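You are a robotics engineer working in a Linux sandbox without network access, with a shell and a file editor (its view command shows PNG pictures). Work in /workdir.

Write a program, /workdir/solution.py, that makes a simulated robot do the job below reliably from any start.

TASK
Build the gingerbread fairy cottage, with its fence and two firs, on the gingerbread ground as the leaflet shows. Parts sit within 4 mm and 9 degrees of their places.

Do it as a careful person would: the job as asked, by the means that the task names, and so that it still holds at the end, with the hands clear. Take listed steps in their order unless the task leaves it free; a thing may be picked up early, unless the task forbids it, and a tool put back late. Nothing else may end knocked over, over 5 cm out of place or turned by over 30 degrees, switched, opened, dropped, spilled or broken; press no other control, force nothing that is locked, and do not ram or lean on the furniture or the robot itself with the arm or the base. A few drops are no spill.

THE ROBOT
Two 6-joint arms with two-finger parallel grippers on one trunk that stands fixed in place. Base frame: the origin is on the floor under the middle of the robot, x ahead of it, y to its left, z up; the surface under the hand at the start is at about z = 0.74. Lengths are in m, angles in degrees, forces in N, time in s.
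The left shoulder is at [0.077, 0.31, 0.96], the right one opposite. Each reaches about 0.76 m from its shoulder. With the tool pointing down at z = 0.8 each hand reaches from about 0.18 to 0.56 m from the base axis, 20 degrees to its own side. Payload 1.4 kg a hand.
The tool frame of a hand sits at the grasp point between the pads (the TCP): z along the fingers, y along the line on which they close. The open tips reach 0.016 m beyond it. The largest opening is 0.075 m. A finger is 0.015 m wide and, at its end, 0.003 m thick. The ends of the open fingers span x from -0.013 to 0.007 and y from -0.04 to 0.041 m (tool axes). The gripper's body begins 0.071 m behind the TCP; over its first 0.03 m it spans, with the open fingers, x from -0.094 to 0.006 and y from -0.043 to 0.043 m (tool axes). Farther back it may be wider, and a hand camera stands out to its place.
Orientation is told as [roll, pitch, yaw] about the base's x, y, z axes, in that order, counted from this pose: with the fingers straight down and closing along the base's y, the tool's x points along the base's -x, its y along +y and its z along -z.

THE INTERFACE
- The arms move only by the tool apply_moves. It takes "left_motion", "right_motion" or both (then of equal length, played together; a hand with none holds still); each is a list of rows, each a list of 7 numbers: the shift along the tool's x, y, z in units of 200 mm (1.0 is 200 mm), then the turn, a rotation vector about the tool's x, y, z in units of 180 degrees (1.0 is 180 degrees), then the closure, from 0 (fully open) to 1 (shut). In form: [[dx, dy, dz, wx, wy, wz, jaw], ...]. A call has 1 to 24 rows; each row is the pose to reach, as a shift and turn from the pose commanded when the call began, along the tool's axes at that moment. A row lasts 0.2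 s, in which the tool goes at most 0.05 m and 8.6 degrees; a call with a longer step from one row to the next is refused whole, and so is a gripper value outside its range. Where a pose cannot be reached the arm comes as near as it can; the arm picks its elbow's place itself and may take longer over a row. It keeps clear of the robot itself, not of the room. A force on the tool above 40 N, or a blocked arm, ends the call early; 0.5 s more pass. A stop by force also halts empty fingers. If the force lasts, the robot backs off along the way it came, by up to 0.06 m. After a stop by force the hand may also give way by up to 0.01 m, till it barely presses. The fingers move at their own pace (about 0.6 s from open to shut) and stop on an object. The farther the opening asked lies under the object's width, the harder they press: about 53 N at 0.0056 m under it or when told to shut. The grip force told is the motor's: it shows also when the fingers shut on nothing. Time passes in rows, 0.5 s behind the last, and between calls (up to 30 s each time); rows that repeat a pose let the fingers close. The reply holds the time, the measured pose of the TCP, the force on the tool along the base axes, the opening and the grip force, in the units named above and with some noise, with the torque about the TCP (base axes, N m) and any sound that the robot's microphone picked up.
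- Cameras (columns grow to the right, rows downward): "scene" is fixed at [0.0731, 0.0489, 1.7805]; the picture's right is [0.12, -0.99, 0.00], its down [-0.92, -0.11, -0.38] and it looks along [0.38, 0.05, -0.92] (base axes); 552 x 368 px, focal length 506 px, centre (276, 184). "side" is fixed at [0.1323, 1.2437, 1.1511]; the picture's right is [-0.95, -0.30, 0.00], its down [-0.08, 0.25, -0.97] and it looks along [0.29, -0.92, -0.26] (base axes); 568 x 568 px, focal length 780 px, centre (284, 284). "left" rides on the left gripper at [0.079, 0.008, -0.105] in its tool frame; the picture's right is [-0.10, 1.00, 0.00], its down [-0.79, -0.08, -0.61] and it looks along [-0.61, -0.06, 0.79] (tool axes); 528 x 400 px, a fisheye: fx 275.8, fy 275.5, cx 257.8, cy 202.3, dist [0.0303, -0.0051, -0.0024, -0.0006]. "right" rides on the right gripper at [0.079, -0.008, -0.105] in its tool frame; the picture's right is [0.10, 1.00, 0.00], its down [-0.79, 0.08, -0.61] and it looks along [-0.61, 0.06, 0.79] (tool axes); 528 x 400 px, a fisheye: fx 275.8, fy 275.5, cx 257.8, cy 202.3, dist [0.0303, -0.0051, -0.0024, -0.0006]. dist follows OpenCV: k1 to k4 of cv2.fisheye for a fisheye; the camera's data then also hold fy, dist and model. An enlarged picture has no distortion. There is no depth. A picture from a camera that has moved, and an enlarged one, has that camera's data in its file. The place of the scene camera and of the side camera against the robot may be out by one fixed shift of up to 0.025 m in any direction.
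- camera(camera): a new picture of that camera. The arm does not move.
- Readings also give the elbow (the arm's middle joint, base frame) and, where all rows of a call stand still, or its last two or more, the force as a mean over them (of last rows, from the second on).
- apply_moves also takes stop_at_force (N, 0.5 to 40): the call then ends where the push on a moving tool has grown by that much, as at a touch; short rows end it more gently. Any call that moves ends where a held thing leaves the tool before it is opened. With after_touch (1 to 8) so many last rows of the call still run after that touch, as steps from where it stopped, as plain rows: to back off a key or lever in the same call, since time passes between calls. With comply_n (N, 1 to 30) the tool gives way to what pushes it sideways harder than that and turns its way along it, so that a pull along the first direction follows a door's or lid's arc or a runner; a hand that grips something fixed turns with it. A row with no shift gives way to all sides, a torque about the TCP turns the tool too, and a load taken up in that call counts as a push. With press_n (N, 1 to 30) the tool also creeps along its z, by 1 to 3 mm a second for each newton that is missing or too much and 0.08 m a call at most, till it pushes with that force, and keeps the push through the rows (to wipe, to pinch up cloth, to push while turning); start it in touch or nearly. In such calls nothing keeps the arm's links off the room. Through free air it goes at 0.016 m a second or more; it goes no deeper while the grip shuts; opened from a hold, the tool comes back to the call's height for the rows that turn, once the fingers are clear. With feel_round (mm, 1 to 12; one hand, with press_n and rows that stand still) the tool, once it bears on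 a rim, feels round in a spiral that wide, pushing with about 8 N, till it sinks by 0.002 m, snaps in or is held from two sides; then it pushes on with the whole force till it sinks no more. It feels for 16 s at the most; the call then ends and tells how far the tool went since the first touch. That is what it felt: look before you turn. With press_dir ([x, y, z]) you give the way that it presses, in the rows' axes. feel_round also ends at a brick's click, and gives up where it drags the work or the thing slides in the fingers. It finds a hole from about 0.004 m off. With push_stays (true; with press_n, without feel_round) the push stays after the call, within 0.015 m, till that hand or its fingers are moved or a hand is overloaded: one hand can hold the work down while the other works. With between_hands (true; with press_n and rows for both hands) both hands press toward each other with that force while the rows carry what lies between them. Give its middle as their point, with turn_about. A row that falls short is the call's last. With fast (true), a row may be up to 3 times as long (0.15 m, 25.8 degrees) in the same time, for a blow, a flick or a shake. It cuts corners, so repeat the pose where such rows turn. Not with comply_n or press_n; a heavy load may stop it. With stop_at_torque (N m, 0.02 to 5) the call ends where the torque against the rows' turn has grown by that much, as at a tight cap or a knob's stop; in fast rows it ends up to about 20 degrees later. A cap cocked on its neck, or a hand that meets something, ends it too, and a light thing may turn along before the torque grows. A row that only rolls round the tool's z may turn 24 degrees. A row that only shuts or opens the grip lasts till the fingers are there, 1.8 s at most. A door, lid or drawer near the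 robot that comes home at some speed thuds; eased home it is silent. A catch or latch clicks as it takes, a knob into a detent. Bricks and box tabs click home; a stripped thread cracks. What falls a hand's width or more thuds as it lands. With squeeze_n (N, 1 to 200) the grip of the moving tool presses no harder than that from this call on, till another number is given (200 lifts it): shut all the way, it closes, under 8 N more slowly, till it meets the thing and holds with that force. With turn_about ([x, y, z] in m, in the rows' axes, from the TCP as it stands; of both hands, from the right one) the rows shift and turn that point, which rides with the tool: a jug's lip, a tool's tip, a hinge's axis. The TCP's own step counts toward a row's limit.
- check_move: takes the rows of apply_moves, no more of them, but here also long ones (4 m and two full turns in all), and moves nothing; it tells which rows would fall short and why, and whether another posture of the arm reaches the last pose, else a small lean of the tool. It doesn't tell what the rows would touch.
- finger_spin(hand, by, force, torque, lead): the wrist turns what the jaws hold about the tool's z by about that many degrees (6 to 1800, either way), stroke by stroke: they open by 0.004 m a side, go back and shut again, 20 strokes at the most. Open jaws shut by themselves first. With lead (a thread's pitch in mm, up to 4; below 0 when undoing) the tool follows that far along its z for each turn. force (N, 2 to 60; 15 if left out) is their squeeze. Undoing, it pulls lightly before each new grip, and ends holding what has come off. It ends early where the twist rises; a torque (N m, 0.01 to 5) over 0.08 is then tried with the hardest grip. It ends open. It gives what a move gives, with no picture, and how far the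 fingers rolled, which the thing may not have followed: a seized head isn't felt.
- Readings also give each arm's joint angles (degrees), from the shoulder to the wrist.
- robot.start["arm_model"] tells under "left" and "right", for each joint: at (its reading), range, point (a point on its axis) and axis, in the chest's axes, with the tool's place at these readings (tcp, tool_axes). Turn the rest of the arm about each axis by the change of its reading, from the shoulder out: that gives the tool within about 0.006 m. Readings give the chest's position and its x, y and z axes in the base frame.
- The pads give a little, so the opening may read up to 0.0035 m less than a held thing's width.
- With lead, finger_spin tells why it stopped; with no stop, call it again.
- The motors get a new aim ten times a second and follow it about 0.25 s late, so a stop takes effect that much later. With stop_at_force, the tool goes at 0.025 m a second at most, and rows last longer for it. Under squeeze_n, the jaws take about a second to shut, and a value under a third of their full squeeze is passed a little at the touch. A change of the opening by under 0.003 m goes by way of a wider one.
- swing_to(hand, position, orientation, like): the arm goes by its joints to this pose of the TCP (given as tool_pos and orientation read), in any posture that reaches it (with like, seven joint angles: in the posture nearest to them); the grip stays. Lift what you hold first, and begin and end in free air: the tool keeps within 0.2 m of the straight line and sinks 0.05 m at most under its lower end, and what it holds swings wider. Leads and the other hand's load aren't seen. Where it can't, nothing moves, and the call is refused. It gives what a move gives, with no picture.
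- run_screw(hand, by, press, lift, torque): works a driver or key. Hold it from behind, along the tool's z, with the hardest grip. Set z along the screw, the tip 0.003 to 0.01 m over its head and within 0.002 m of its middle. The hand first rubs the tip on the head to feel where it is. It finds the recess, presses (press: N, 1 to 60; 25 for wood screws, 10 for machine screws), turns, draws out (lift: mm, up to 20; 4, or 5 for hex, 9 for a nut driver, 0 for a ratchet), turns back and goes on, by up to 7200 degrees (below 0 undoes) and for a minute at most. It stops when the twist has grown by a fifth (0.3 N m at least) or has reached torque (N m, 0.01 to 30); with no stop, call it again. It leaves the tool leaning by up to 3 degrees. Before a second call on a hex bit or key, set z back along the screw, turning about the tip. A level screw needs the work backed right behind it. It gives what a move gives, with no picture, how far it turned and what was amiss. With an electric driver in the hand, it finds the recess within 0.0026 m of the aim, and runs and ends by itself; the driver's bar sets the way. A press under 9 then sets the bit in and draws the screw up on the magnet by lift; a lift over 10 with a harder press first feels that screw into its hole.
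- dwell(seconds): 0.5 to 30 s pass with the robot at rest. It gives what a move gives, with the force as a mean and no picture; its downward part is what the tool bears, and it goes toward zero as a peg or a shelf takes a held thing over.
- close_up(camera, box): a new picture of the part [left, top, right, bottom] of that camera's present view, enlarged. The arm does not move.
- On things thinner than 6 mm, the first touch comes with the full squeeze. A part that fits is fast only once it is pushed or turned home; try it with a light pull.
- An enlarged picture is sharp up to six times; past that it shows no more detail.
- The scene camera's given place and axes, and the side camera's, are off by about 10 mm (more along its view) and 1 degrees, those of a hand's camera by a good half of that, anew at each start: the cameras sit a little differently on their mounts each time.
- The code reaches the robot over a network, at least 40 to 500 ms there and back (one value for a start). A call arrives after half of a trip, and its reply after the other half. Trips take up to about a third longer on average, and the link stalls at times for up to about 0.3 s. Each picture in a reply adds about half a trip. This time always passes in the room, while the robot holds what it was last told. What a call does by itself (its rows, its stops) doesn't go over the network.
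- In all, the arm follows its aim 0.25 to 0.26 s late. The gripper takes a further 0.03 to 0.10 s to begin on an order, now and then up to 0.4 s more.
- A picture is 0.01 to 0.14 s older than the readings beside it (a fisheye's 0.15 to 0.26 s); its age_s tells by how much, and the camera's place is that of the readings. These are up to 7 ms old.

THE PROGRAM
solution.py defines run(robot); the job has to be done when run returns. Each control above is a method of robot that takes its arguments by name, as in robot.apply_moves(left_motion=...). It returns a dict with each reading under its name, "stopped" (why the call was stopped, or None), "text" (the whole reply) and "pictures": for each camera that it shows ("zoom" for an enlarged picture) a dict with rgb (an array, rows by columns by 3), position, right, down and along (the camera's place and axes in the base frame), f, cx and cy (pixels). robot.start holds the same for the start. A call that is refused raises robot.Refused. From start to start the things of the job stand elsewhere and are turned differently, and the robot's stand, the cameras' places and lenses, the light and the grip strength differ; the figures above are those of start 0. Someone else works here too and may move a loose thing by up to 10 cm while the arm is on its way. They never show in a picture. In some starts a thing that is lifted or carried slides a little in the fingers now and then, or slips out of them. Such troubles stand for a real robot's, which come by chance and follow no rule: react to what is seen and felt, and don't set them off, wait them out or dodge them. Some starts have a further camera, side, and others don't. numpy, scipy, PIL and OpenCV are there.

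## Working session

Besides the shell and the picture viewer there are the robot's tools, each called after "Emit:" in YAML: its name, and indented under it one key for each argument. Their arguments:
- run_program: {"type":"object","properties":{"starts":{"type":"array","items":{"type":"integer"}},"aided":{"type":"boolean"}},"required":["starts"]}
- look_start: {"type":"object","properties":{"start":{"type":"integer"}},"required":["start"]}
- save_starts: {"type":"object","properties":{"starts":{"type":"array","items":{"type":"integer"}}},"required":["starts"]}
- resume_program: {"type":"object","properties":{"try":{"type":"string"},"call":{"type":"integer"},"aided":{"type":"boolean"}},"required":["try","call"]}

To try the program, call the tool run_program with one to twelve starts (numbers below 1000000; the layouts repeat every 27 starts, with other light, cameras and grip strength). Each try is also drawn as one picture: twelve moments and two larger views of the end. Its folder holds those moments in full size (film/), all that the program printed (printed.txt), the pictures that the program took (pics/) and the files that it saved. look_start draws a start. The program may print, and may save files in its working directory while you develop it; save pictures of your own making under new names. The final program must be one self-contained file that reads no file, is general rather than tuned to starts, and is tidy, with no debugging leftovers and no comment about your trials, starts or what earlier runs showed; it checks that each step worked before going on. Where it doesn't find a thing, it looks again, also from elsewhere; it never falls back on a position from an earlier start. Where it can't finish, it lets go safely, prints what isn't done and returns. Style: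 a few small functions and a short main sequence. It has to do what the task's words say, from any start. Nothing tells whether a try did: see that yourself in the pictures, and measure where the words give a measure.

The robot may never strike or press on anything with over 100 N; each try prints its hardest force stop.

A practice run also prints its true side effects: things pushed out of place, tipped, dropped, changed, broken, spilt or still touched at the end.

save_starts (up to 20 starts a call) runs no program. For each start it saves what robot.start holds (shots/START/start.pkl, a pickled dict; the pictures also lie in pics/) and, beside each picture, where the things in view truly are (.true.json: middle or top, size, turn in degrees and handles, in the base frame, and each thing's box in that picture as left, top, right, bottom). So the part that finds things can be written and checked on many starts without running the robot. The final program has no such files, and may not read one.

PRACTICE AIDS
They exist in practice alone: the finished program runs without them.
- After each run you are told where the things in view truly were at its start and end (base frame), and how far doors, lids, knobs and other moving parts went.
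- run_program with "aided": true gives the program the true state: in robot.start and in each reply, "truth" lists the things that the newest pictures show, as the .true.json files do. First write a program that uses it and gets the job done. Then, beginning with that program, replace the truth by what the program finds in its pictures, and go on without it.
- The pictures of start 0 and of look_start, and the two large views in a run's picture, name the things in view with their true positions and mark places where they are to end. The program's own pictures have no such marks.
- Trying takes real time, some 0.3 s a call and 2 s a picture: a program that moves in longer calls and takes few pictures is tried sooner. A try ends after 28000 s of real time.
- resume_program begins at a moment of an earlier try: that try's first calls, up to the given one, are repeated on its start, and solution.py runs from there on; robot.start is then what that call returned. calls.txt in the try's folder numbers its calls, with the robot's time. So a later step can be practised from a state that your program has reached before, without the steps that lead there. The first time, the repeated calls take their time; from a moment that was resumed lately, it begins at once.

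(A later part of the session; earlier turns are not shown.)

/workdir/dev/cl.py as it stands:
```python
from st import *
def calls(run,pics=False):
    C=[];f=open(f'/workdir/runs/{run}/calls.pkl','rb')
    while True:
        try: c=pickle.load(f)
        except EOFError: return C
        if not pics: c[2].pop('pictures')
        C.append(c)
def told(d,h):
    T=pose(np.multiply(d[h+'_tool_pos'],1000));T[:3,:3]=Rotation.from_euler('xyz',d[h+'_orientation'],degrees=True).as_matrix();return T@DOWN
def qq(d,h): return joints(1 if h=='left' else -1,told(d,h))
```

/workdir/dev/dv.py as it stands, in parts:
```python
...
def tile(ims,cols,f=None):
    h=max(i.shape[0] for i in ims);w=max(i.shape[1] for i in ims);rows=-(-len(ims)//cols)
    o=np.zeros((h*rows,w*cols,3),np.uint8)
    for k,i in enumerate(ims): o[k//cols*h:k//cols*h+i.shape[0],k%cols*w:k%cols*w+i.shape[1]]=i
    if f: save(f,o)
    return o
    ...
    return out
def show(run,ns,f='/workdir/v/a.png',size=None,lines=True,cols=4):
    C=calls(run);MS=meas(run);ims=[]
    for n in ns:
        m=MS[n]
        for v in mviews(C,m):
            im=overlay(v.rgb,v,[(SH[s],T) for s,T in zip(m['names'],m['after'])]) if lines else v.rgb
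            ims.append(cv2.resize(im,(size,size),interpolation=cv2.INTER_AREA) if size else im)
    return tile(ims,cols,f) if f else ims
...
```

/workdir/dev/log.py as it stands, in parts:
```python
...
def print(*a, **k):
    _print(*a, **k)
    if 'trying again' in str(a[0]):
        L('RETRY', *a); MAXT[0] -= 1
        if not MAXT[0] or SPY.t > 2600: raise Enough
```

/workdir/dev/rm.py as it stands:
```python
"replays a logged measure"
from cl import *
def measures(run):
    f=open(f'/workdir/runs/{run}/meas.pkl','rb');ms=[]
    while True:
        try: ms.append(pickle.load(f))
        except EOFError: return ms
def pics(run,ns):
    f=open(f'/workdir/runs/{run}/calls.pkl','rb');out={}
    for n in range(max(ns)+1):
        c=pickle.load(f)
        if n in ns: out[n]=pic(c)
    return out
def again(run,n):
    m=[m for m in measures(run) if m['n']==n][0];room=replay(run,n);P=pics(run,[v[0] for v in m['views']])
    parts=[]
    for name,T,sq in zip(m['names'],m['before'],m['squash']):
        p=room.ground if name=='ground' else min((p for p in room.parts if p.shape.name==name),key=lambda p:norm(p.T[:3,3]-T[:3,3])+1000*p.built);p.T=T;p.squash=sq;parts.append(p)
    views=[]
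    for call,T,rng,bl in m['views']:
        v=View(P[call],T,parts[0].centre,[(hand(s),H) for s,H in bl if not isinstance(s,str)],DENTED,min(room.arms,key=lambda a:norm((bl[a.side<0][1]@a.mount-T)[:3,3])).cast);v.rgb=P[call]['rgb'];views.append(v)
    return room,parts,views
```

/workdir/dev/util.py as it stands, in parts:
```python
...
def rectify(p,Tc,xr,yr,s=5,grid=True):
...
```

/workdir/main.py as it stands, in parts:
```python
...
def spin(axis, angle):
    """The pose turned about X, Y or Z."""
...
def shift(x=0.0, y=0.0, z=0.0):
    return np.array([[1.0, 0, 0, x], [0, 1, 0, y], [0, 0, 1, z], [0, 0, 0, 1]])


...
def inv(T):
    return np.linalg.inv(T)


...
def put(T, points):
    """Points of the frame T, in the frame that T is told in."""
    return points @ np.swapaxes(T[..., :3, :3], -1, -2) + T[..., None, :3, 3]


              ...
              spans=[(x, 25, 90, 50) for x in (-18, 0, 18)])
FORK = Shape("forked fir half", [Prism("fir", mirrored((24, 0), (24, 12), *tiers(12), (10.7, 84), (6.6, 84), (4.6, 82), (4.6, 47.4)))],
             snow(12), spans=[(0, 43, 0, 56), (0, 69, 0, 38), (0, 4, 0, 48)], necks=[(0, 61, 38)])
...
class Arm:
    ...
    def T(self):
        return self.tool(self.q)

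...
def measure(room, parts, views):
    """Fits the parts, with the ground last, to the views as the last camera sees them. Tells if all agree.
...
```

```bash
cd /workdir/dev && cat > sc.py <<'E'
"sc.py run from to [hand]: the calls"
from cl import *
run=sys.argv[1];C=calls(run)
for k in range(int(sys.argv[2]),int(sys.argv[3])+1):
    n,kw,d=C[k]
    if n=='close_up': continue
    h=sys.argv[4] if len(sys.argv)>4 else next((a[:-7] for a in kw if 'motion' in a),kw.get('hand','left'));r=kw.get(h+'_motion')
    print(k,n[:5],h[0],f"{len(r)}r to{75*(1-r[-1][6]):.1f}" if r else '',kw.get('squeeze_n',''),d['t'],np.array(d[h+'_tool_pos'])*1e3,round(d[h+'_width']*1e3,1),d[h+'_finger_force'],d[h+'_contact_force'],str(d['stopped'] or '')[:60],d.get('heard',''))
E
cat > sp.py <<'E'
"sp.py run size cols calls...: pictures to v/a.png"
from rm import *
ns=list(map(int,sys.argv[4:]));P=pics(sys.argv[1],ns);s=int(sys.argv[2])
tile([cv2.putText(cv2.resize(P[n]['rgb'],(s,s),interpolation=cv2.INTER_AREA),str(n),(5,20),0,.6,(0,255,255),2) for n in ns],int(sys.argv[3]),'/workdir/v/a.png')
E
python3 sc.py 041_start41 263 270 right; python3 sp.py 041_start41 400 3 260 273 274 280 287 294
```

```text
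263 apply r 12r to19.0  502.1 [ 372.2 -239.4  780.6] 18.4 0.0 [-0.1, -0.3, 0.5]  
264 apply r 10r to4.0 7 505.4 [ 369.9 -238.3  778.6] 9.9 0.0 [-1.1, 0.0, 0.0] stopped in row 10 (right hand): the held thing left the tool 
265 dwell r   508.0 [ 370.  -238.8  778.7] 4.5 0.1 [0.3, -0.1, 0.1]  
266 swing r   508.9 [ 370.  -238.8  778.7] 4.5 0.1 [0.7, -0.7, 0.8]  
267 apply r 10r to4.0 7 511.5 [ 370.  -238.8  778.7] 4.5 0.0 [-0.4, -0.7, 0.2]  
268 apply r 1r to13.0  512.5 [ 370.1 -238.8  778.7] 12.5 0.1 [-0.3, -0.4, 0.2]  
269 apply r 10r to3.4 7 515.4 [ 370.1 -238.7  778.7] 3.7 9.8 [0.5, -0.3, -0.5]  
270 apply r 5r to3.4  517.0 [ 367.9 -239.3  811.4] 3.7 9.7 [-0.6, 0.0, -0.8]  
```

View /workdir/v/a.png

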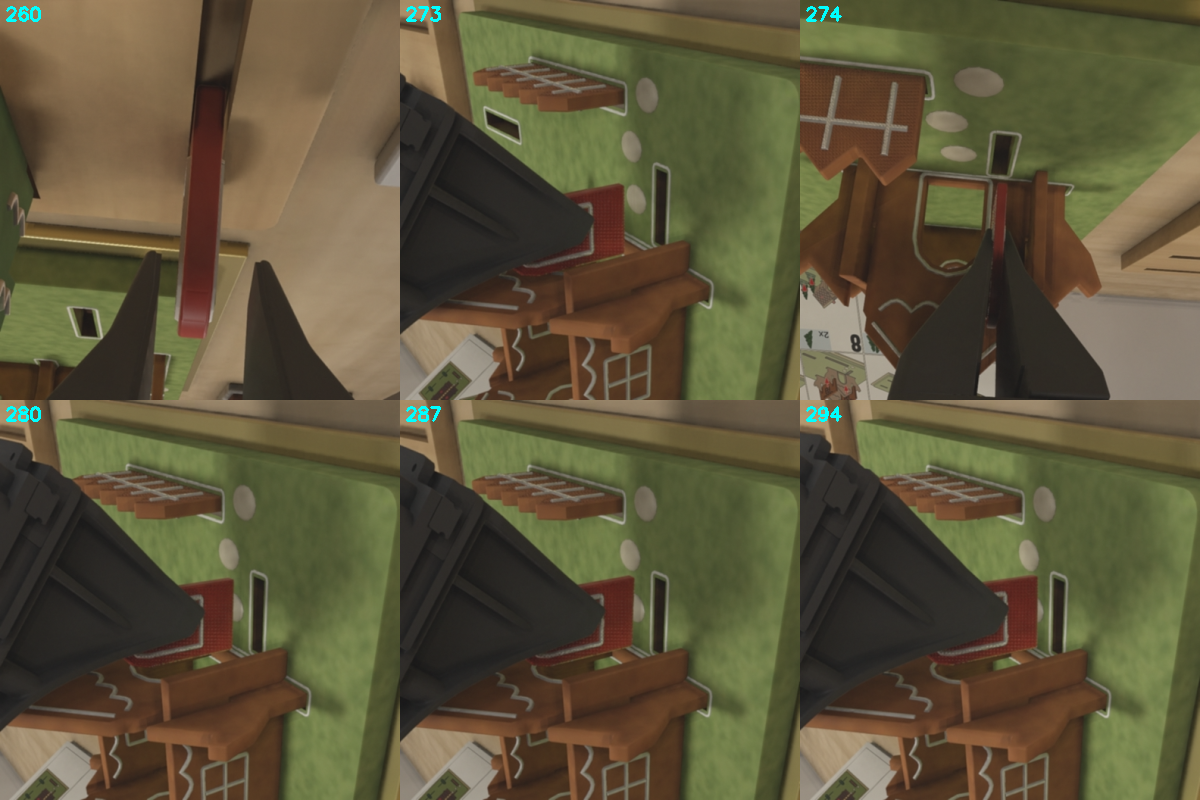

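```bash
cd /workdir/dev && cat > t100.py <<'E'
from rm import *
ims=[]
for run,n,k in (('041_start41',257,0),('041_start41',274,0),('041_start41',310,0)):
    room,parts,views=again(run,n);measure(room,parts,views);p=parts[0];v=views[k]
    side=np.sign(put(inv(p.T),v.T[None,:3,3])[0,2])
    ims.append(rectify(v.rgb,v,p.T,(-25,25),(-10,65),side*(3.5 if n==257 else 1.9),s=8,lines=p.shape.prisms[0].loops[0],gridstep=0))
    if n==310: ims.append(rectify(v.rgb,v,room.ground.T@shift(-76,-41)@spin(Z,90),(-25,25),(-20,20),0,s=8,lines=[(16,4),(16,-4),(-16,4),(-16,-4)],gridstep=0))
tile(ims,4,'/workdir/v/a.png')
E
python3 t100.py; cd ..; grep -h -A22 "plan door\|plan fence" runs/0{37,41}_start*/log.txt | grep "plan \(door\|fence\)\|clasp\|start_in" | awk '/plan/{p=$5} /clasp/{printf "\n%s %s ",p,$(NF-1)} /start_in/{printf "%s",substr($5,1,1) substr($6,1,1)}' | tr -d 's[' | tr '\n' ';'
```

```text
;plan 29.6 T;plan 30.8 ;plan 30.2 T;plan 30.4 ;plan 30.1 ;plan 14.3 ;plan 30.2 T;plan 5.3 T;plan 6.4 FFFFT;plan 30.0 T;plan 30.5 ;plan 4.8 T;plan 6.4 T;plan 30.4 T;plan 29.6 ;plan 6.7 FT;plan 4.9 ;plan 28.6 ;plan 3.9 ;plan 35.7 ;plan 35.4 ;plan 36.0 ;plan 36.0 ;plan 35.9 ;plan 35.7 ;plan 30.1 ;plan 13.8 ;plan 30.8 T;plan 5.5 FFFT;plan 28.2 T;plan 5.4 FT;plan 29.7 T;plan 29.7 ;plan 6.2 T;plan 6.5 T;plan 30.3 T;plan 30.1 ;plan 6.4 FFFFFT;plan 28.0 T;plan 5.2 T;plan 29.6 T;plan 4.9 T;plan 5.6 T;plan 29.9 T;plan 5.7 T;plan 3.7 FFFFFFFFFFFFFFFFFFF;plan 28.9 ;plan 4.3 FT;plan 13.0 ;plan 3.8 FFTFFT;plan 3.6 FFTFFFFT;plan 29.9 T;plan 6.4 FT;plan 29.2 T;plan 4.5 T;plan 30.0 T;plan 4.9 T;plan 5.7 FFT;plan 29.8 T;plan 4.4 FT;plan 28.5 T;plan 5.0 T;plan 30.1 T;plan 29.7 ;plan 6.8 T;plan 6.5 T;plan 29.4 T;plan 5.5 FFFFF;plan 47.8 ;plan 5.6 T;plan 30.5 TT;plan 5.3 FFT;plan 47.9 ;plan 5.4 T
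```

View /workdir/v/a.png

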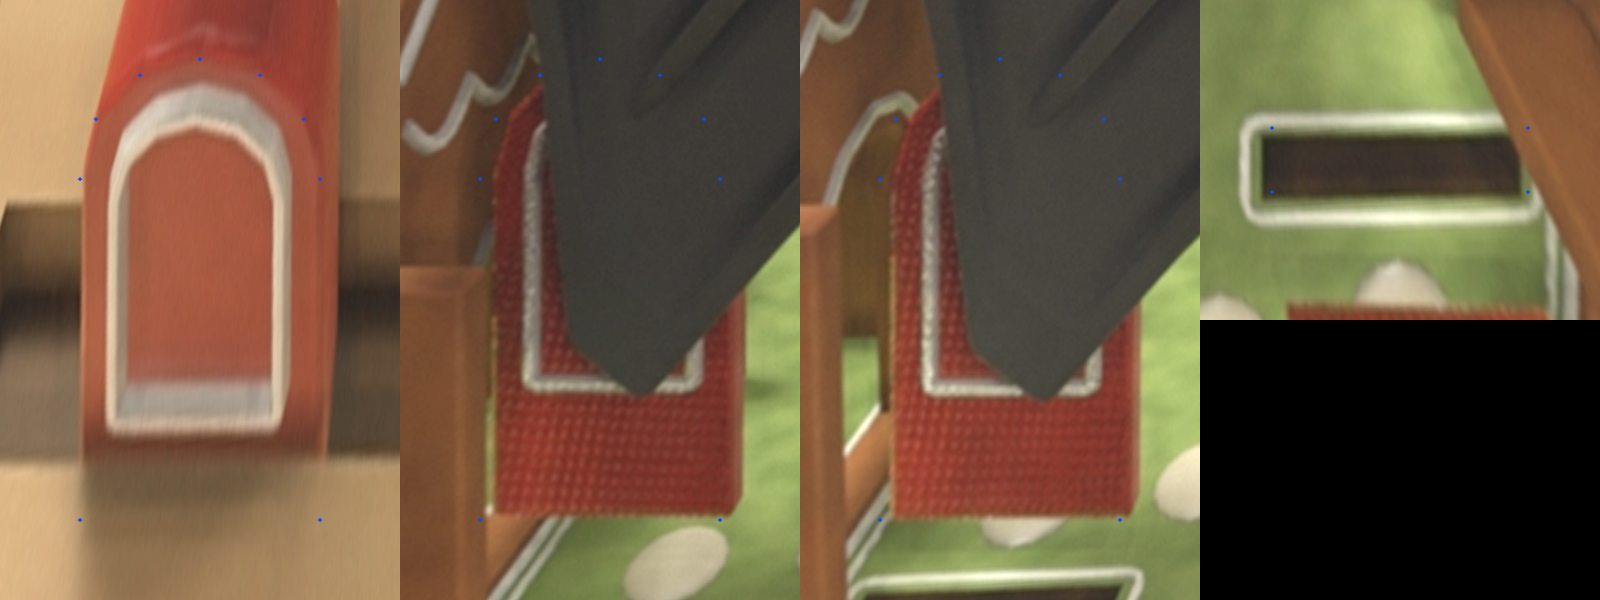

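```bash
cd /workdir && f(){ grep -v "carry_in TR" | sed 's/ground \[.*//; s/measure True \[[0-9, ]*\]//; s/forked fir half/fork/' ; }; ./lg 041_start42 "plan forked" 165 | f | head -24; echo; ./lg 041_start60 "plan fence" 165 | f | head -22; echo; grep -h "start_in" runs/041*/log.txt | grep False | sed 's/.*False \[ *//' | awk '{printf "%s ",$2}' 
```

```text
 503 946 plan fork right w38 tips [0 62.1 -3.4] z [0 -0.95 -0.31] cost 0.8;
 506 951  fork [0.66 0.57] moved [-0.3 0.4 -0.1 0.1 -0.1 -0.]
 509 957 stroke passed -0.2 sq 50.1/0 tool [-5.1 -0.3 1.4 -0.3 -0.5 0.4] F [0.0, 0.3, 0.0]
 510 960 stroke passed 1.4 sq 50.1/0 tool [0.2 -0.2 1.4 0.1 0.4 0.2] F [-2.9, 0.0, 1.0]
 511 963 clasp 38 -> 37.5 7.0
 516 973  fork [0.48 0.66] moved [-1.6 -0.3 -0.3 1.5 0.3 -3.3] 
 518 978 stroke passed -1.4 sq 37.5/7 load [5.7 0.7 0.9 0.3 -0.2 0.] F [0.4, -0.1, 0.5]
 519 981 stroke passed -1.6 sq 37.5/7 load [1.4 1.5 0.8 -0.1 -0.1 -0.1] F [0.7, -2.0, 0.6]
 520 984 stroke passed -1.6 sq 37.5/7 load [0.6 1.5 0.1 0 -0.1 -0.] F [1.1, 0.6, 1.7]
 521 987 stroke passed -2.5 sq 37.5/7 load [0.2 2.5 -0.7 0.4 0.3 0.] F [0.3, -1.9, -0.6]
 523 990 start_in False [-2.5 13.1 -1.7 0.2 0 1.9] F [-3.0, -5.4, -0.2]
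 526 992  fork [0.64 0.68] moved [0 -0.2 -0.3 -0.1 0.2 -0.2] 
 528 996 stroke passed -1.4 sq 37.5/7 load [0.4 1.4 0 -0.1 -0.2 0.3] F [0.4, 0.8, 2.1]
 530 1000 start_in False [-2.9 12.9 -1.5 0.2 -0.1 1.8] F [-2.0, -1.1, 0.1]
 533 1001  fork [0.6 0.68] moved [0 0 -0.3 0.4 0 0.1] 
 535 1006 stroke passed -2.2 sq 37.5/7 load [1.2 2.2 -0.6 0 -0.1 0.3] F [0.8, 0.5, 0.2]
 536 1009 stroke passed -1.7 sq 37.5/7 load [-0.6 1.8 1.5 -0.4 0.1 -0.2] F [0.2, -1.3, -0.7]
 537 1012 stroke passed -1.7 sq 37.5/7 load [0 1.7 0 0 -0.1 -0.1] F [-1.1, -0.6, -0.1]
 538 1015 stroke passed -0.2 sq 37.5/7 load [-0.1 0.2 0.3 -0.1 0.3 -0.1] F [-0.5, -1.4, -0.5]
 540 1018 start_in False [-1.8 12.8 -1.2 0.4 0 2.] F [-3.4, -5.6, 0.8]
 543 1020  fork [0.62 0.69] moved [0 -0.1 -0.5 0.8 0 -0.] 
 545 1025 stroke passed -0.6 sq 37.5/7 load [0.4 0.6 0.6 -0.2 0 0.] F [-0.8, -1.3, 0.8]
 547 1028 start_in False [-2.4 11.8 -1.5 0.1 0.2 2.] F [-1.6, -3.8, 0.2]
 550 1030  fork [0.61 0.68] moved [-0.1 0.1 0.3 -0.6 -0.1 -0.1] 

 237 495 plan fence right w7 tips [-2.2 22.8 0.] z [-0.28 -0.96 0.] cost 5.2;
 240 504  fence [0.83 0.76] moved [1.6 -1.1 0.4 0.2 0.3 0.1]
 243 510 stroke passed 1.0 sq 18.3/0 tool [-1 1.2 1 -0.3 0 -0.] F [-1.5, -0.2, 0.7]
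 244 514 clasp 7 -> 5.5 8.0
 249 524  fence [0.73 0.53] moved [0.8 2 -0.2 -0.6 0.4 -0.9] 
 251 529 stroke passed 0.9 sq 5.5/7 load [-1.7 -1 -2.2 -0.2 0 0.] F [-0.8, 0.0, 0.0]
 252 532 stroke passed -0.6 sq 5.5/8 load [-0.9 0.5 -0.5 0.2 -0.1 -0.] F [-0.2, -1.0, 0.5]
 254 536 start_in False [1.2 11.6 1.1 -0.2 0 -1.4] F [-1.2, -2.3, -0.6]
 257 538  fence [0.73 0.52] moved [0.7 -0.7 0 0.1 0.2 -0.1] 
 259 543 stroke passed -0.7 sq 5.5/7 load [-0.8 0.7 -0.2 -0.1 0.2 -0.2] F [0.8, -0.8, 0.4]
 261 546 start_in False [2.1 11 1.2 0 -0.1 -1.4] F [-1.2, -1.5, 0.2]
 264 548  fence [0.72 0.55] moved [-0.5 0.6 0 0 0 -0.2] 
 266 553 stroke passed 1.4 sq 5.5/8 load [0.5 -1.3 -1.4 0.3 0.2 0.1] F [-1.0, -2.2, 0.4]
 267 556 stroke passed 2.2 sq 5.5/8 load [0.3 -2.2 0.1 0.1 -0.3 0.1] F [2.2, 4.5, -1.0]
 269 560 start_in False [1.9 10.3 1.1 0 -0.2 -1.1] F [-2.3, -3.2, 0.2]
 272 562  fence [0.73 0.54] moved [-0.2 0 0.1 -0.1 0.1 -1.1] 
 274 567 stroke passed 1.0 sq 5.5/8 load [0.1 -1 0.5 0 -0.3 0.1] F [0.7, -0.8, -0.4]
 276 570 start_in False [2.6 10.6 1.3 -0.3 -0.2 -1.3] F [0.4, 2.8, -0.2]
 279 572  fence [0.74 0.56] moved [-0.2 -0.2 -0.1 0.2 -0.1 -0.6] 
 281 577 stroke passed 0.5 sq 5.5/8 load [-0.5 -0.5 -0.3 0 -0.2 -0.] F [0.7, -0.2, -0.4]
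 283 581 start_in False [2.1 10.6 1 0 -0.2 -1.2] F [-0.9, -1.8, -0.7]
 286 582  fence [0.74 0.56] moved [-0.1 0 0.1 -0.1 0.1 -0.8] 

9.7 10.9 12.5 10.3 9.9 9.9 10.8 9.9 10.5 10.1 11.1 10.6 10.6 10.5 10.6 9.9 9.8 10.8 10.5 9.9 9.9 13.1 11.2 10.3 9.5 12.3 16.3 18.8 10.5 10.7 11.3 10.7 10.6 10.3 10.3 13.1 12.9 12.8 11.8 12.4 11.5 13. 12.8 12.5 12.8 12.4 12.2 12.7 12.8 13.6 12.7 12.4 12.7 13.1 12.8 12.9 12.2 12.7 13.1 12.7 13.1 12.4 12.6 13. 12.8 12.3 12.8 13.1 12.6 12.9 12. 13.1 13.5 13. 12.8 13.4 13.1 12.5 13. 13.2 13.2 12.7 12.7 13.1 13. 12.8 12.5 13.7 13.6 13. 13.6 10. 11.7 10.3 9.8 9.9 10.1 11.6 11. 10.3 10.6 10.6 10.3 10.7 11.9 9.7 
```

```bash
cd /workdir/dev && cat > t101.py <<'E'
"all closings that were not plain"
from cl import *
import glob
for run in sorted(sum((glob.glob(f'/workdir/runs/{p}_*') for p in sys.argv[1:]),[])):
    run=run.split('/')[-1]
    try: C=calls(run)
    except Exception: continue
    k=0;plain=[]
    while k<len(C):
        n,kw,d=C[k]
        if 'squeeze_n' in kw:
            h=next(a[:-7] for a in kw if 'motion' in a);to=lambda kw:f"{75*(1-kw[h+'_motion'][-1][6]):.1f}" if h+'_motion' in kw else ''
            if d['stopped'] or d[h+'_finger_force']<.3*kw['squeeze_n']:
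                print(run[-10:],k,'from',C[k-1][2][h+'_width']*1e3,' | '.join(f"{c[0][:2]}{to(c[1])} {c[2][h+'_width']*1e3:.1f}/{c[2][h+'_finger_force']}{' '+c[2]['stopped'][11:17] if c[2]['stopped'] else ''}" for c in C[k:k+9] if h+'_width' in c[2] and c[0]!='swing_to'));k+=8
            else: plain.append(f"{d[h+'_width']*1e3:.1f}/{d[h+'_finger_force']:.0f}")
        k+=1
    print('   ',run[-2:],*plain)
E
python3 t101.py 037 041
```

```text
    14 29.6/8 30.8/4
    15 30.2/5 30.4/6 5.4/7 6.4/10 59.1/9
    16 30.1/7 14.3/5 30.2/8 30.1/7 6.2/8 5.6/7 5.3/7 6.4/18 17.0/10 17.9/5 11.5/2 37.4/7 37.9/7 38.1/6 37.8/7
    17 30.0/8 30.5/5 6.4/9 6.6/9 4.8/6 6.4/9 16.7/8 17.9/4 10.8/4 10.4/4 37.1/9 38.0/6 37.9/5 37.3/7
37_start18 289 from 18.700000000000003 ap4.0 18.8/0.0 row 6  | dw 3.9/4.0 | ap4.0 3.9/4.2 | ap 3.9/4.8 | ap 3.9/4.5 | ap 3.9/4.1 | ap 3.9/4.1 | ap 3.9/4.1
37_start18 432 from 42.8 ap27.0 26.9/0.0 | ap36.0 36.0/0.1 | ap26.4 26.6/0.1 | ap36.0 35.7/0.1 | ap36.0 35.7/0.0 | ap36.0 35.7/0.0 | ap50.0 49.6/0.2 | ap50.0 49.6/0.0 | ap 49.6/0.1
37_start18 450 from 41.9 ap27.0 26.6/0.0 | ap36.0 35.7/0.0 | ap26.4 26.5/0.1 | ap36.0 35.4/0.0 | ap36.0 35.4/0.1 | ap36.0 35.4/0.0 | ap50.0 49.9/0.1 | ap50.0 49.9/0.1 | ap 49.9/0.0
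37_start18 486 from 42.4 ap27.0 27.3/0.0 | ap36.0 36.3/0.0 | ap26.4 27.0/0.1 | ap36.0 36.0/0.1 | ap36.0 36.1/0.0 | ap36.0 36.1/0.1 | ap42.0 42.0/0.1 | ap42.0 42.1/0.1 | ap 42.1/0.0
37_start18 506 from 42.0 ap27.0 26.8/0.1 | ap36.0 35.8/0.1 | ap26.4 27.1/0.1 | ap36.0 36.0/0.1 | ap36.0 36.1/0.0 | ap36.0 36.1/0.0 | ap50.0 49.9/0.0 | ap50.0 49.9/0.0 | ap 49.9/0.1
37_start18 526 from 42.9 ap27.0 26.2/0.0 | ap36.0 35.8/0.1 | ap26.4 27.1/0.0 | ap36.0 35.9/0.1 | ap36.0 35.9/0.0 | ap36.0 35.9/0.0 | ap50.0 50.0/0.1 | ap50.0 50.0/0.0 | ap 50.0/0.0
37_start18 546 from 42.6 ap27.0 26.9/0.2 | ap36.0 35.8/0.4 | ap26.4 25.8/1.1 | ap36.0 35.7/0.2 | ap36.0 36.2/0.0 | ap36.0 36.2/0.0 | ap50.0 49.7/0.0 | ap50.0 49.7/0.0 | ap50.0 49.7/0.1
    18 30.4/6 29.6/8 6.5/6 5.2/8 6.7/6 4.9/7 28.6/9
    19 30.1/6 13.8/7 30.8/7 29.9/8 5.3/9 5.7/8 5.5/8 28.2/8 5.4/9
37_start20 392 from 30.200000000000003 ap15.0 15.0/0.1 | ap24.0 24.3/0.0 | ap14.4 13.9/0.0 | ap24.0 23.6/0.1 | ap24.0 23.6/0.1 | ap24.0 23.6/0.1 | ap30.0 30.0/0.1 | ap30.0 30.0/0.0 | ap 30.0/0.0
37_start20 410 from 30.0 ap15.0 16.7/0.0 | ap24.0 24.6/0.0 | ap14.4 14.5/0.1 | ap24.0 24.4/0.1 | ap24.0 24.4/0.1 | ap24.0 24.4/0.1 | ap30.0 30.7/0.4 | ap30.0 30.7/0.0 | ap 30.7/0.0
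37_start20 428 from 30.700000000000003 ap15.0 14.6/0.1 | ap24.0 24.5/0.1 | ap14.4 15.3/0.1 | ap24.0 24.3/0.0 | ap24.0 24.3/0.0 | ap24.0 24.3/0.0 | ap30.0 30.3/0.0 | ap30.0 30.3/0.1 | ap 30.3/0.1
37_start20 446 from 30.3 ap15.0 14.2/0.1 | ap24.0 24.3/0.1 | ap14.4 15.2/0.2 | ap24.0 24.1/0.1 | ap24.0 24.1/0.1 | ap24.0 24.1/0.1 | ap30.0 30.5/0.0 | ap30.0 30.5/0.0 | ap 30.5/0.1
37_start20 466 from 30.5 ap15.0 14.2/0.0 | ap24.0 24.1/0.0 | ap14.4 15.1/0.1 | ap24.0 24.4/0.1 | ap24.0 24.4/0.0 | ap24.0 24.4/0.0 | ap30.0 29.9/0.0 | ap30.0 29.9/0.0 | ap 29.9/0.1
    20 10.3/6 29.7/6 29.7/7 5.5/7 6.0/7 6.2/8 6.5/11 17.1/6 16.8/6
    56 30.3/8 30.1/7 5.5/8 6.4/11 6.4/8 28.0/11 5.2/8 17.3/4 17.1/8 10.9/4
41_start38 356 from 29.6 ap15.0 14.7/0.0 | ap24.0 23.8/0.0 | ap14.4 17.4/0.1 | ap24.0 24.8/0.0 | ap24.0 24.8/0.1 | ap24.0 24.8/0.2 | ap30.0 30.7/0.0 | ap30.0 30.7/0.0 | ap 30.7/0.1
41_start38 461 from 24.6 ap9.5 9.0/6.7 row 6  | dw 9.1/6.4 | ap9.5 9.1/7.6 | ap9.5 9.1/7.1 | ap9.5 9.1/7.0 | ap9.5 9.1/7.2 | ap 9.1/7.3
    38 29.6/6 29.5/7 5.3/9 6.2/11 4.9/7 5.6/9 17.5/6 16.9/8 16.9/9 38.0/5 38.3/6 37.9/6 37.7/8
41_start41 264 from 18.4 ap4.0 9.9/0.0 row 10 | dw 4.5/0.1 | ap4.0 4.5/0.0 | ap13.0 12.5/0.1 | ap3.4 3.7/9.8 | ap3.4 3.7/9.7 | ap3.4 3.7/10.0 | ap 3.7/10.2
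41_start41 505 from 19.099999999999998 ap4.0 4.2/0.1 | ap13.0 13.3/0.1 | ap3.4 4.4/0.0 | ap13.0 13.0/0.1 | ap13.0 13.0/0.1 | ap13.0 13.0/0.1 | ap50.0 50.1/0.1 | ap50.0 50.1/0.1 | ap50.0 50.1/0.1
41_start41 609 from 18.5 ap4.0 4.2/0.1 | ap13.0 13.3/0.0 | ap3.4 3.6/5.5 | ap3.4 3.6/5.8 | ap3.4 3.6/5.2 | ap3.4 3.6/5.4 | ap 3.6/5.5
    41 29.9/7 30.4/5 6.4/7 5.8/8 5.7/7 28.9/10 4.3/7 3.8/4
41_start42 358 from 18.700000000000003 ap4.0 5.1/0.4 row 9  | dw 4.5/4.9 | ap4.0 4.5/5.2 | ap4.0 4.5/5.5 | ap4.0 4.5/5.5 | ap4.0 4.5/5.6 | ap 4.5/5.0
41_start42 1074 from 19.8 ap4.0 7.8/0.2 row 7  | dw 4.3/5.5 | ap4.0 4.3/5.6 | ap 4.3/5.1 | ap 4.3/4.8 | ap 4.3/4.6 | ap 4.3/4.6 | ap 4.3/4.7
    42 29.9/6 30.1/8 5.8/8 5.2/8 6.4/11 29.2/5 17.3/5 17.0/7 17.5/5 9.8/6 37.5/7 37.9/6 37.5/8 38.1/6 37.8/7 38.0/6 38.0/6
    45 17.4/6 30.0/5 30.1/8 5.3/6 6.5/8 4.9/5 5.7/8 17.2/9 17.3/9 9.9/7 37.9/7 38.0/5 37.3/8 38.3/4
41_start46 224 from 18.700000000000003 ap4.0 6.6/0.0 row 5  | dw 4.8/0.1 | ap4.0 4.2/2.8 | ap 4.2/2.4 | ap 4.2/2.1 | ap 4.2/2.3 | ap 4.2/2.5 | ap 4.2/2.3
41_start46 303 from 18.9 ap4.0 4.4/3.1 row 10 | dw 4.4/4.5 | ap4.0 4.4/4.6 | ap4.0 4.4/4.1 | ap4.0 4.4/4.5 | ap 4.5/4.7
    46 29.8/8 30.1/8 5.7/9 58.8/9 5.3/9 28.5/8 5.0/9 17.0/9 17.3/7 10.9/4 37.9/6 38.4/5 38.1/4 38.0/4 37.9/6
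41_start47 443 from 24.2 ap9.5 9.0/0.2 row 6  | dw 9.0/0.0 | ap9.5 9.0/0.1 | ap18.5 18.6/0.0 | ap8.9 9.7/0.0 | ap18.5 18.3/0.0 | ap18.5 18.7/0.0 | ap18.5 18.7/0.1
    47 30.1/5 29.7/8 6.6/8 6.1/8 6.8/9 6.5/7 17.1/7 17.1/10 10.4/3 38.5/5 37.9/8 37.5/7 38.3/4
41_start60 170 from 20.0 ap4.0 6.8/0.0 row 9  | dw 4.7/4.7 | ap4.0 4.7/3.7 | ap4.0 4.7/3.8 | ap4.0 4.7/4.4 | ap 4.7/4.4
    60 29.4/7 29.9/6 5.2/7 5.5/8 47.8/5 5.6/7
    83 30.5/6 29.8/5 30.5/6 5.4/8 6.4/9 5.3/8 47.9/6 5.4/10
```

```bash
cd /workdir && ls runs/0[1-3]*/calls.pkl | cut -d/ -f2 | tr '\n' ' '; grep -n "squeeze_n" runs/024_start27/calls.txt | head -3 | cut -c1-250; grep -h "def clasp" -A8 runs/024_start27/solution.py runs/026_start2/solution.py | cut -c1-140; for d in runs/02[2-6]_*; do echo -n "$(basename $d | sed 's/_start/:/') "; grep -h " clasp" $d/log.txt | sed 's/.*clasp//; s/ -> />/; s/^ //; s/ /\//' | awk -F'[>/]' '($(NF-1)<13){printf "%s ",$0}'; echo; done 2>/dev/null; cat dev/exp27.py | head -50
```

```text
010_start7 010_start8 011_start0 011_start7 011_start8 012_start8 013_start8 014_start8 015_start0 015_start7 015_start9 016_start7 016_start8 016_start9 017_start8 017_start9 018_start8 018_start9 019_start11 019_start9 020_start11 021_start11 021_start8 022_start6 022_start9 023_start8 024_start8 025_start34 026_start13 027_start13 027_start35 027_start38 027_start6 029_start29 029_start37 037_start14 037_start15 037_start16 037_start17 037_start18 037_start19 037_start20 037_start56     def clasp(self):
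        """Shuts the fingers gently, for gingerbread dents. Where it gives under them, the call ends early and is repeated."""
        self.opening = 0
        for _ in range(3):
            with contextlib.suppress(Trouble):
                return self.play([self.aim] * 8, squeeze_n=7)

    def photo(self, target, radius):
        """An enlarged picture of a ball of space."""
--
    def clasp(self, width):
        """Shuts the fingers gently and only a little beyond the width, for the parts crush. Tells if they hold something.

        Where a part gives under them, the call ends early and is repeated.
        """
        self.opening = max(min(width - 3.3, 0.89 * width), 4)
        for _ in range(3):
            with contextlib.suppress(Trouble):
                self.play([self.aim] * 8, squeeze_n=7)
022:6 >5.5/7.1 >4.2/7.6 >3.8/8.7 >3.5/6.6 >3.2/22.9 >3.7/6.1 >3.2/23.9 
022:8 >5.3/8.6 >5.9/7.2 >4.3/7.5 >6.2/8.3 >5.8/7.9 >5.8/7.2 >5.4/7.8 >5.0/8.2 >5.8/4.9 >10.0/7.0 
022:9 >6.3/10.3 >5.7/8.2 
023:2 >10.0/5.8 
023:4 >10.1/6.3 
023:8 
024:2 >5.0/6.1 >5.8/8.5 >5.3/8.1 
024:27 >0.2/0.0 >4.6/8.0 >4.9/7.2 >6.0/24.1 >6.5/4.5 >6.6/5.4 >10.0/6.1 
024:28 >6.2/7.7 >6.5/9.9 >4.4/5.7 >5.5/8.2 >10.5/4.9 
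024:34 >6.2/9.1 >5.7/8.7 >6.0/9.0 >5.6/8.6 >5.4/9.8 >7.0/10.3 >4.0/11.3 >4.1/20.5 >4.3/11.5 
024:4 >7.6/8.9 >7.7/10.4 >8.6/7.2 >5.5/7.7 >6.6/8.5 >5.3/7.8 >6.4/7.4 >4.4/9.9 >4.3/9.8 
024:8 
025:34 
026:10 7>6.4/9.0 7>5.3/8.4 7>4.3/0.1 7>3.9/2.6 7>6.1/8.5 7>5.3/7.8 7>3.9/0.8 7>4.7/0.0 
026:13 13>10.2/1.1 13>9.8/1.0 13>10.3/0.2 13>9.3/2.5 
026:2 13>10.2/6.0 7>6.0/7.8 7>5.6/8.8 7>5.3/7.8 7>5.5/8.7 7>5.7/8.4 13>9.7/6.3 13>9.2/5.0 
026:3 7>5.1/7.3 7>5.9/7.6 7>6.0/6.0 7>5.9/6.9 7>5.9/7.9 7>4.4/16.5 13>9.7/8.3 7>6.2/7.4 7>5.2/6.6 
026:34 7>5.5/9.1 7>6.0/19.2 7>6.4/10.2 7>5.4/8.8 
026:4 13>10.4/5.5 7>6.1/7.1 
026:6 7>5.4/7.4 7>6.2/16.7 7>6.4/6.4 7>4.6/6.4 7>6.6/9.6 13>9.8/6.1 
026:8 13>9.4/2.6 7>5.0/7.6 7>5.9/8.8 7>6.0/7.5 7>5.7/0.0 7>4.4/6.6 13>9.5/7.4 13>10.0/3.8 13>10.1/0.1 13>9.4/1.6 
import pickle
def run(robot):
    def go(op, rows, **k):
        r = robot.apply_moves(right_motion=[[0, 0, 0, 0, 0, 0, 1 - o / 75] for o in (op if isinstance(op, list) else [op] * rows)], **k)
        return f"{r['right_width'] * 1e3:.1f}/{r['right_finger_force']:.1f}" + ('S' if r['stopped'] else '')
    def dw(t):
        r = robot.dwell(seconds=t); return f"{r['right_width'] * 1e3:.1f}/{r['right_finger_force']:.1f}"
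    def pic():
        r = robot.close_up(camera='right', box=[198, 130, 338, 270])
        return [(t['centre'], t['size'], t['tilt']) for t in r['truth'] if 'roll' in t['name']]
    print(pic())
    print(go(10.3, 10, squeeze_n=7), dw(1), dw(5), pic())
    print(go(17, 3), pic())
    for o in 12.2, 11.2, 10.3:
        print(o, go(o, 10, squeeze_n=7), go(17, 3))
    print(pic())
```

```bash
cd /workdir; ls; wc -c src/*.py
```

```text
__pycache__
build.sh
dev
lg
ls_truth.py
main.py
mk.sh
mont.py
pics
runs
shots
solution.py
src
start0
v
  2811 src/10_geometry.py
  6872 src/20_shapes.py
  3825 src/25_parts.py
 13396 src/30_vision.py
 11631 src/40_arm.py
  9606 src/50_room.py
  6356 src/60_look.py
 11328 src/65_find.py
 11932 src/70_grips.py
 27257 src/80_work.py
105014 total
```

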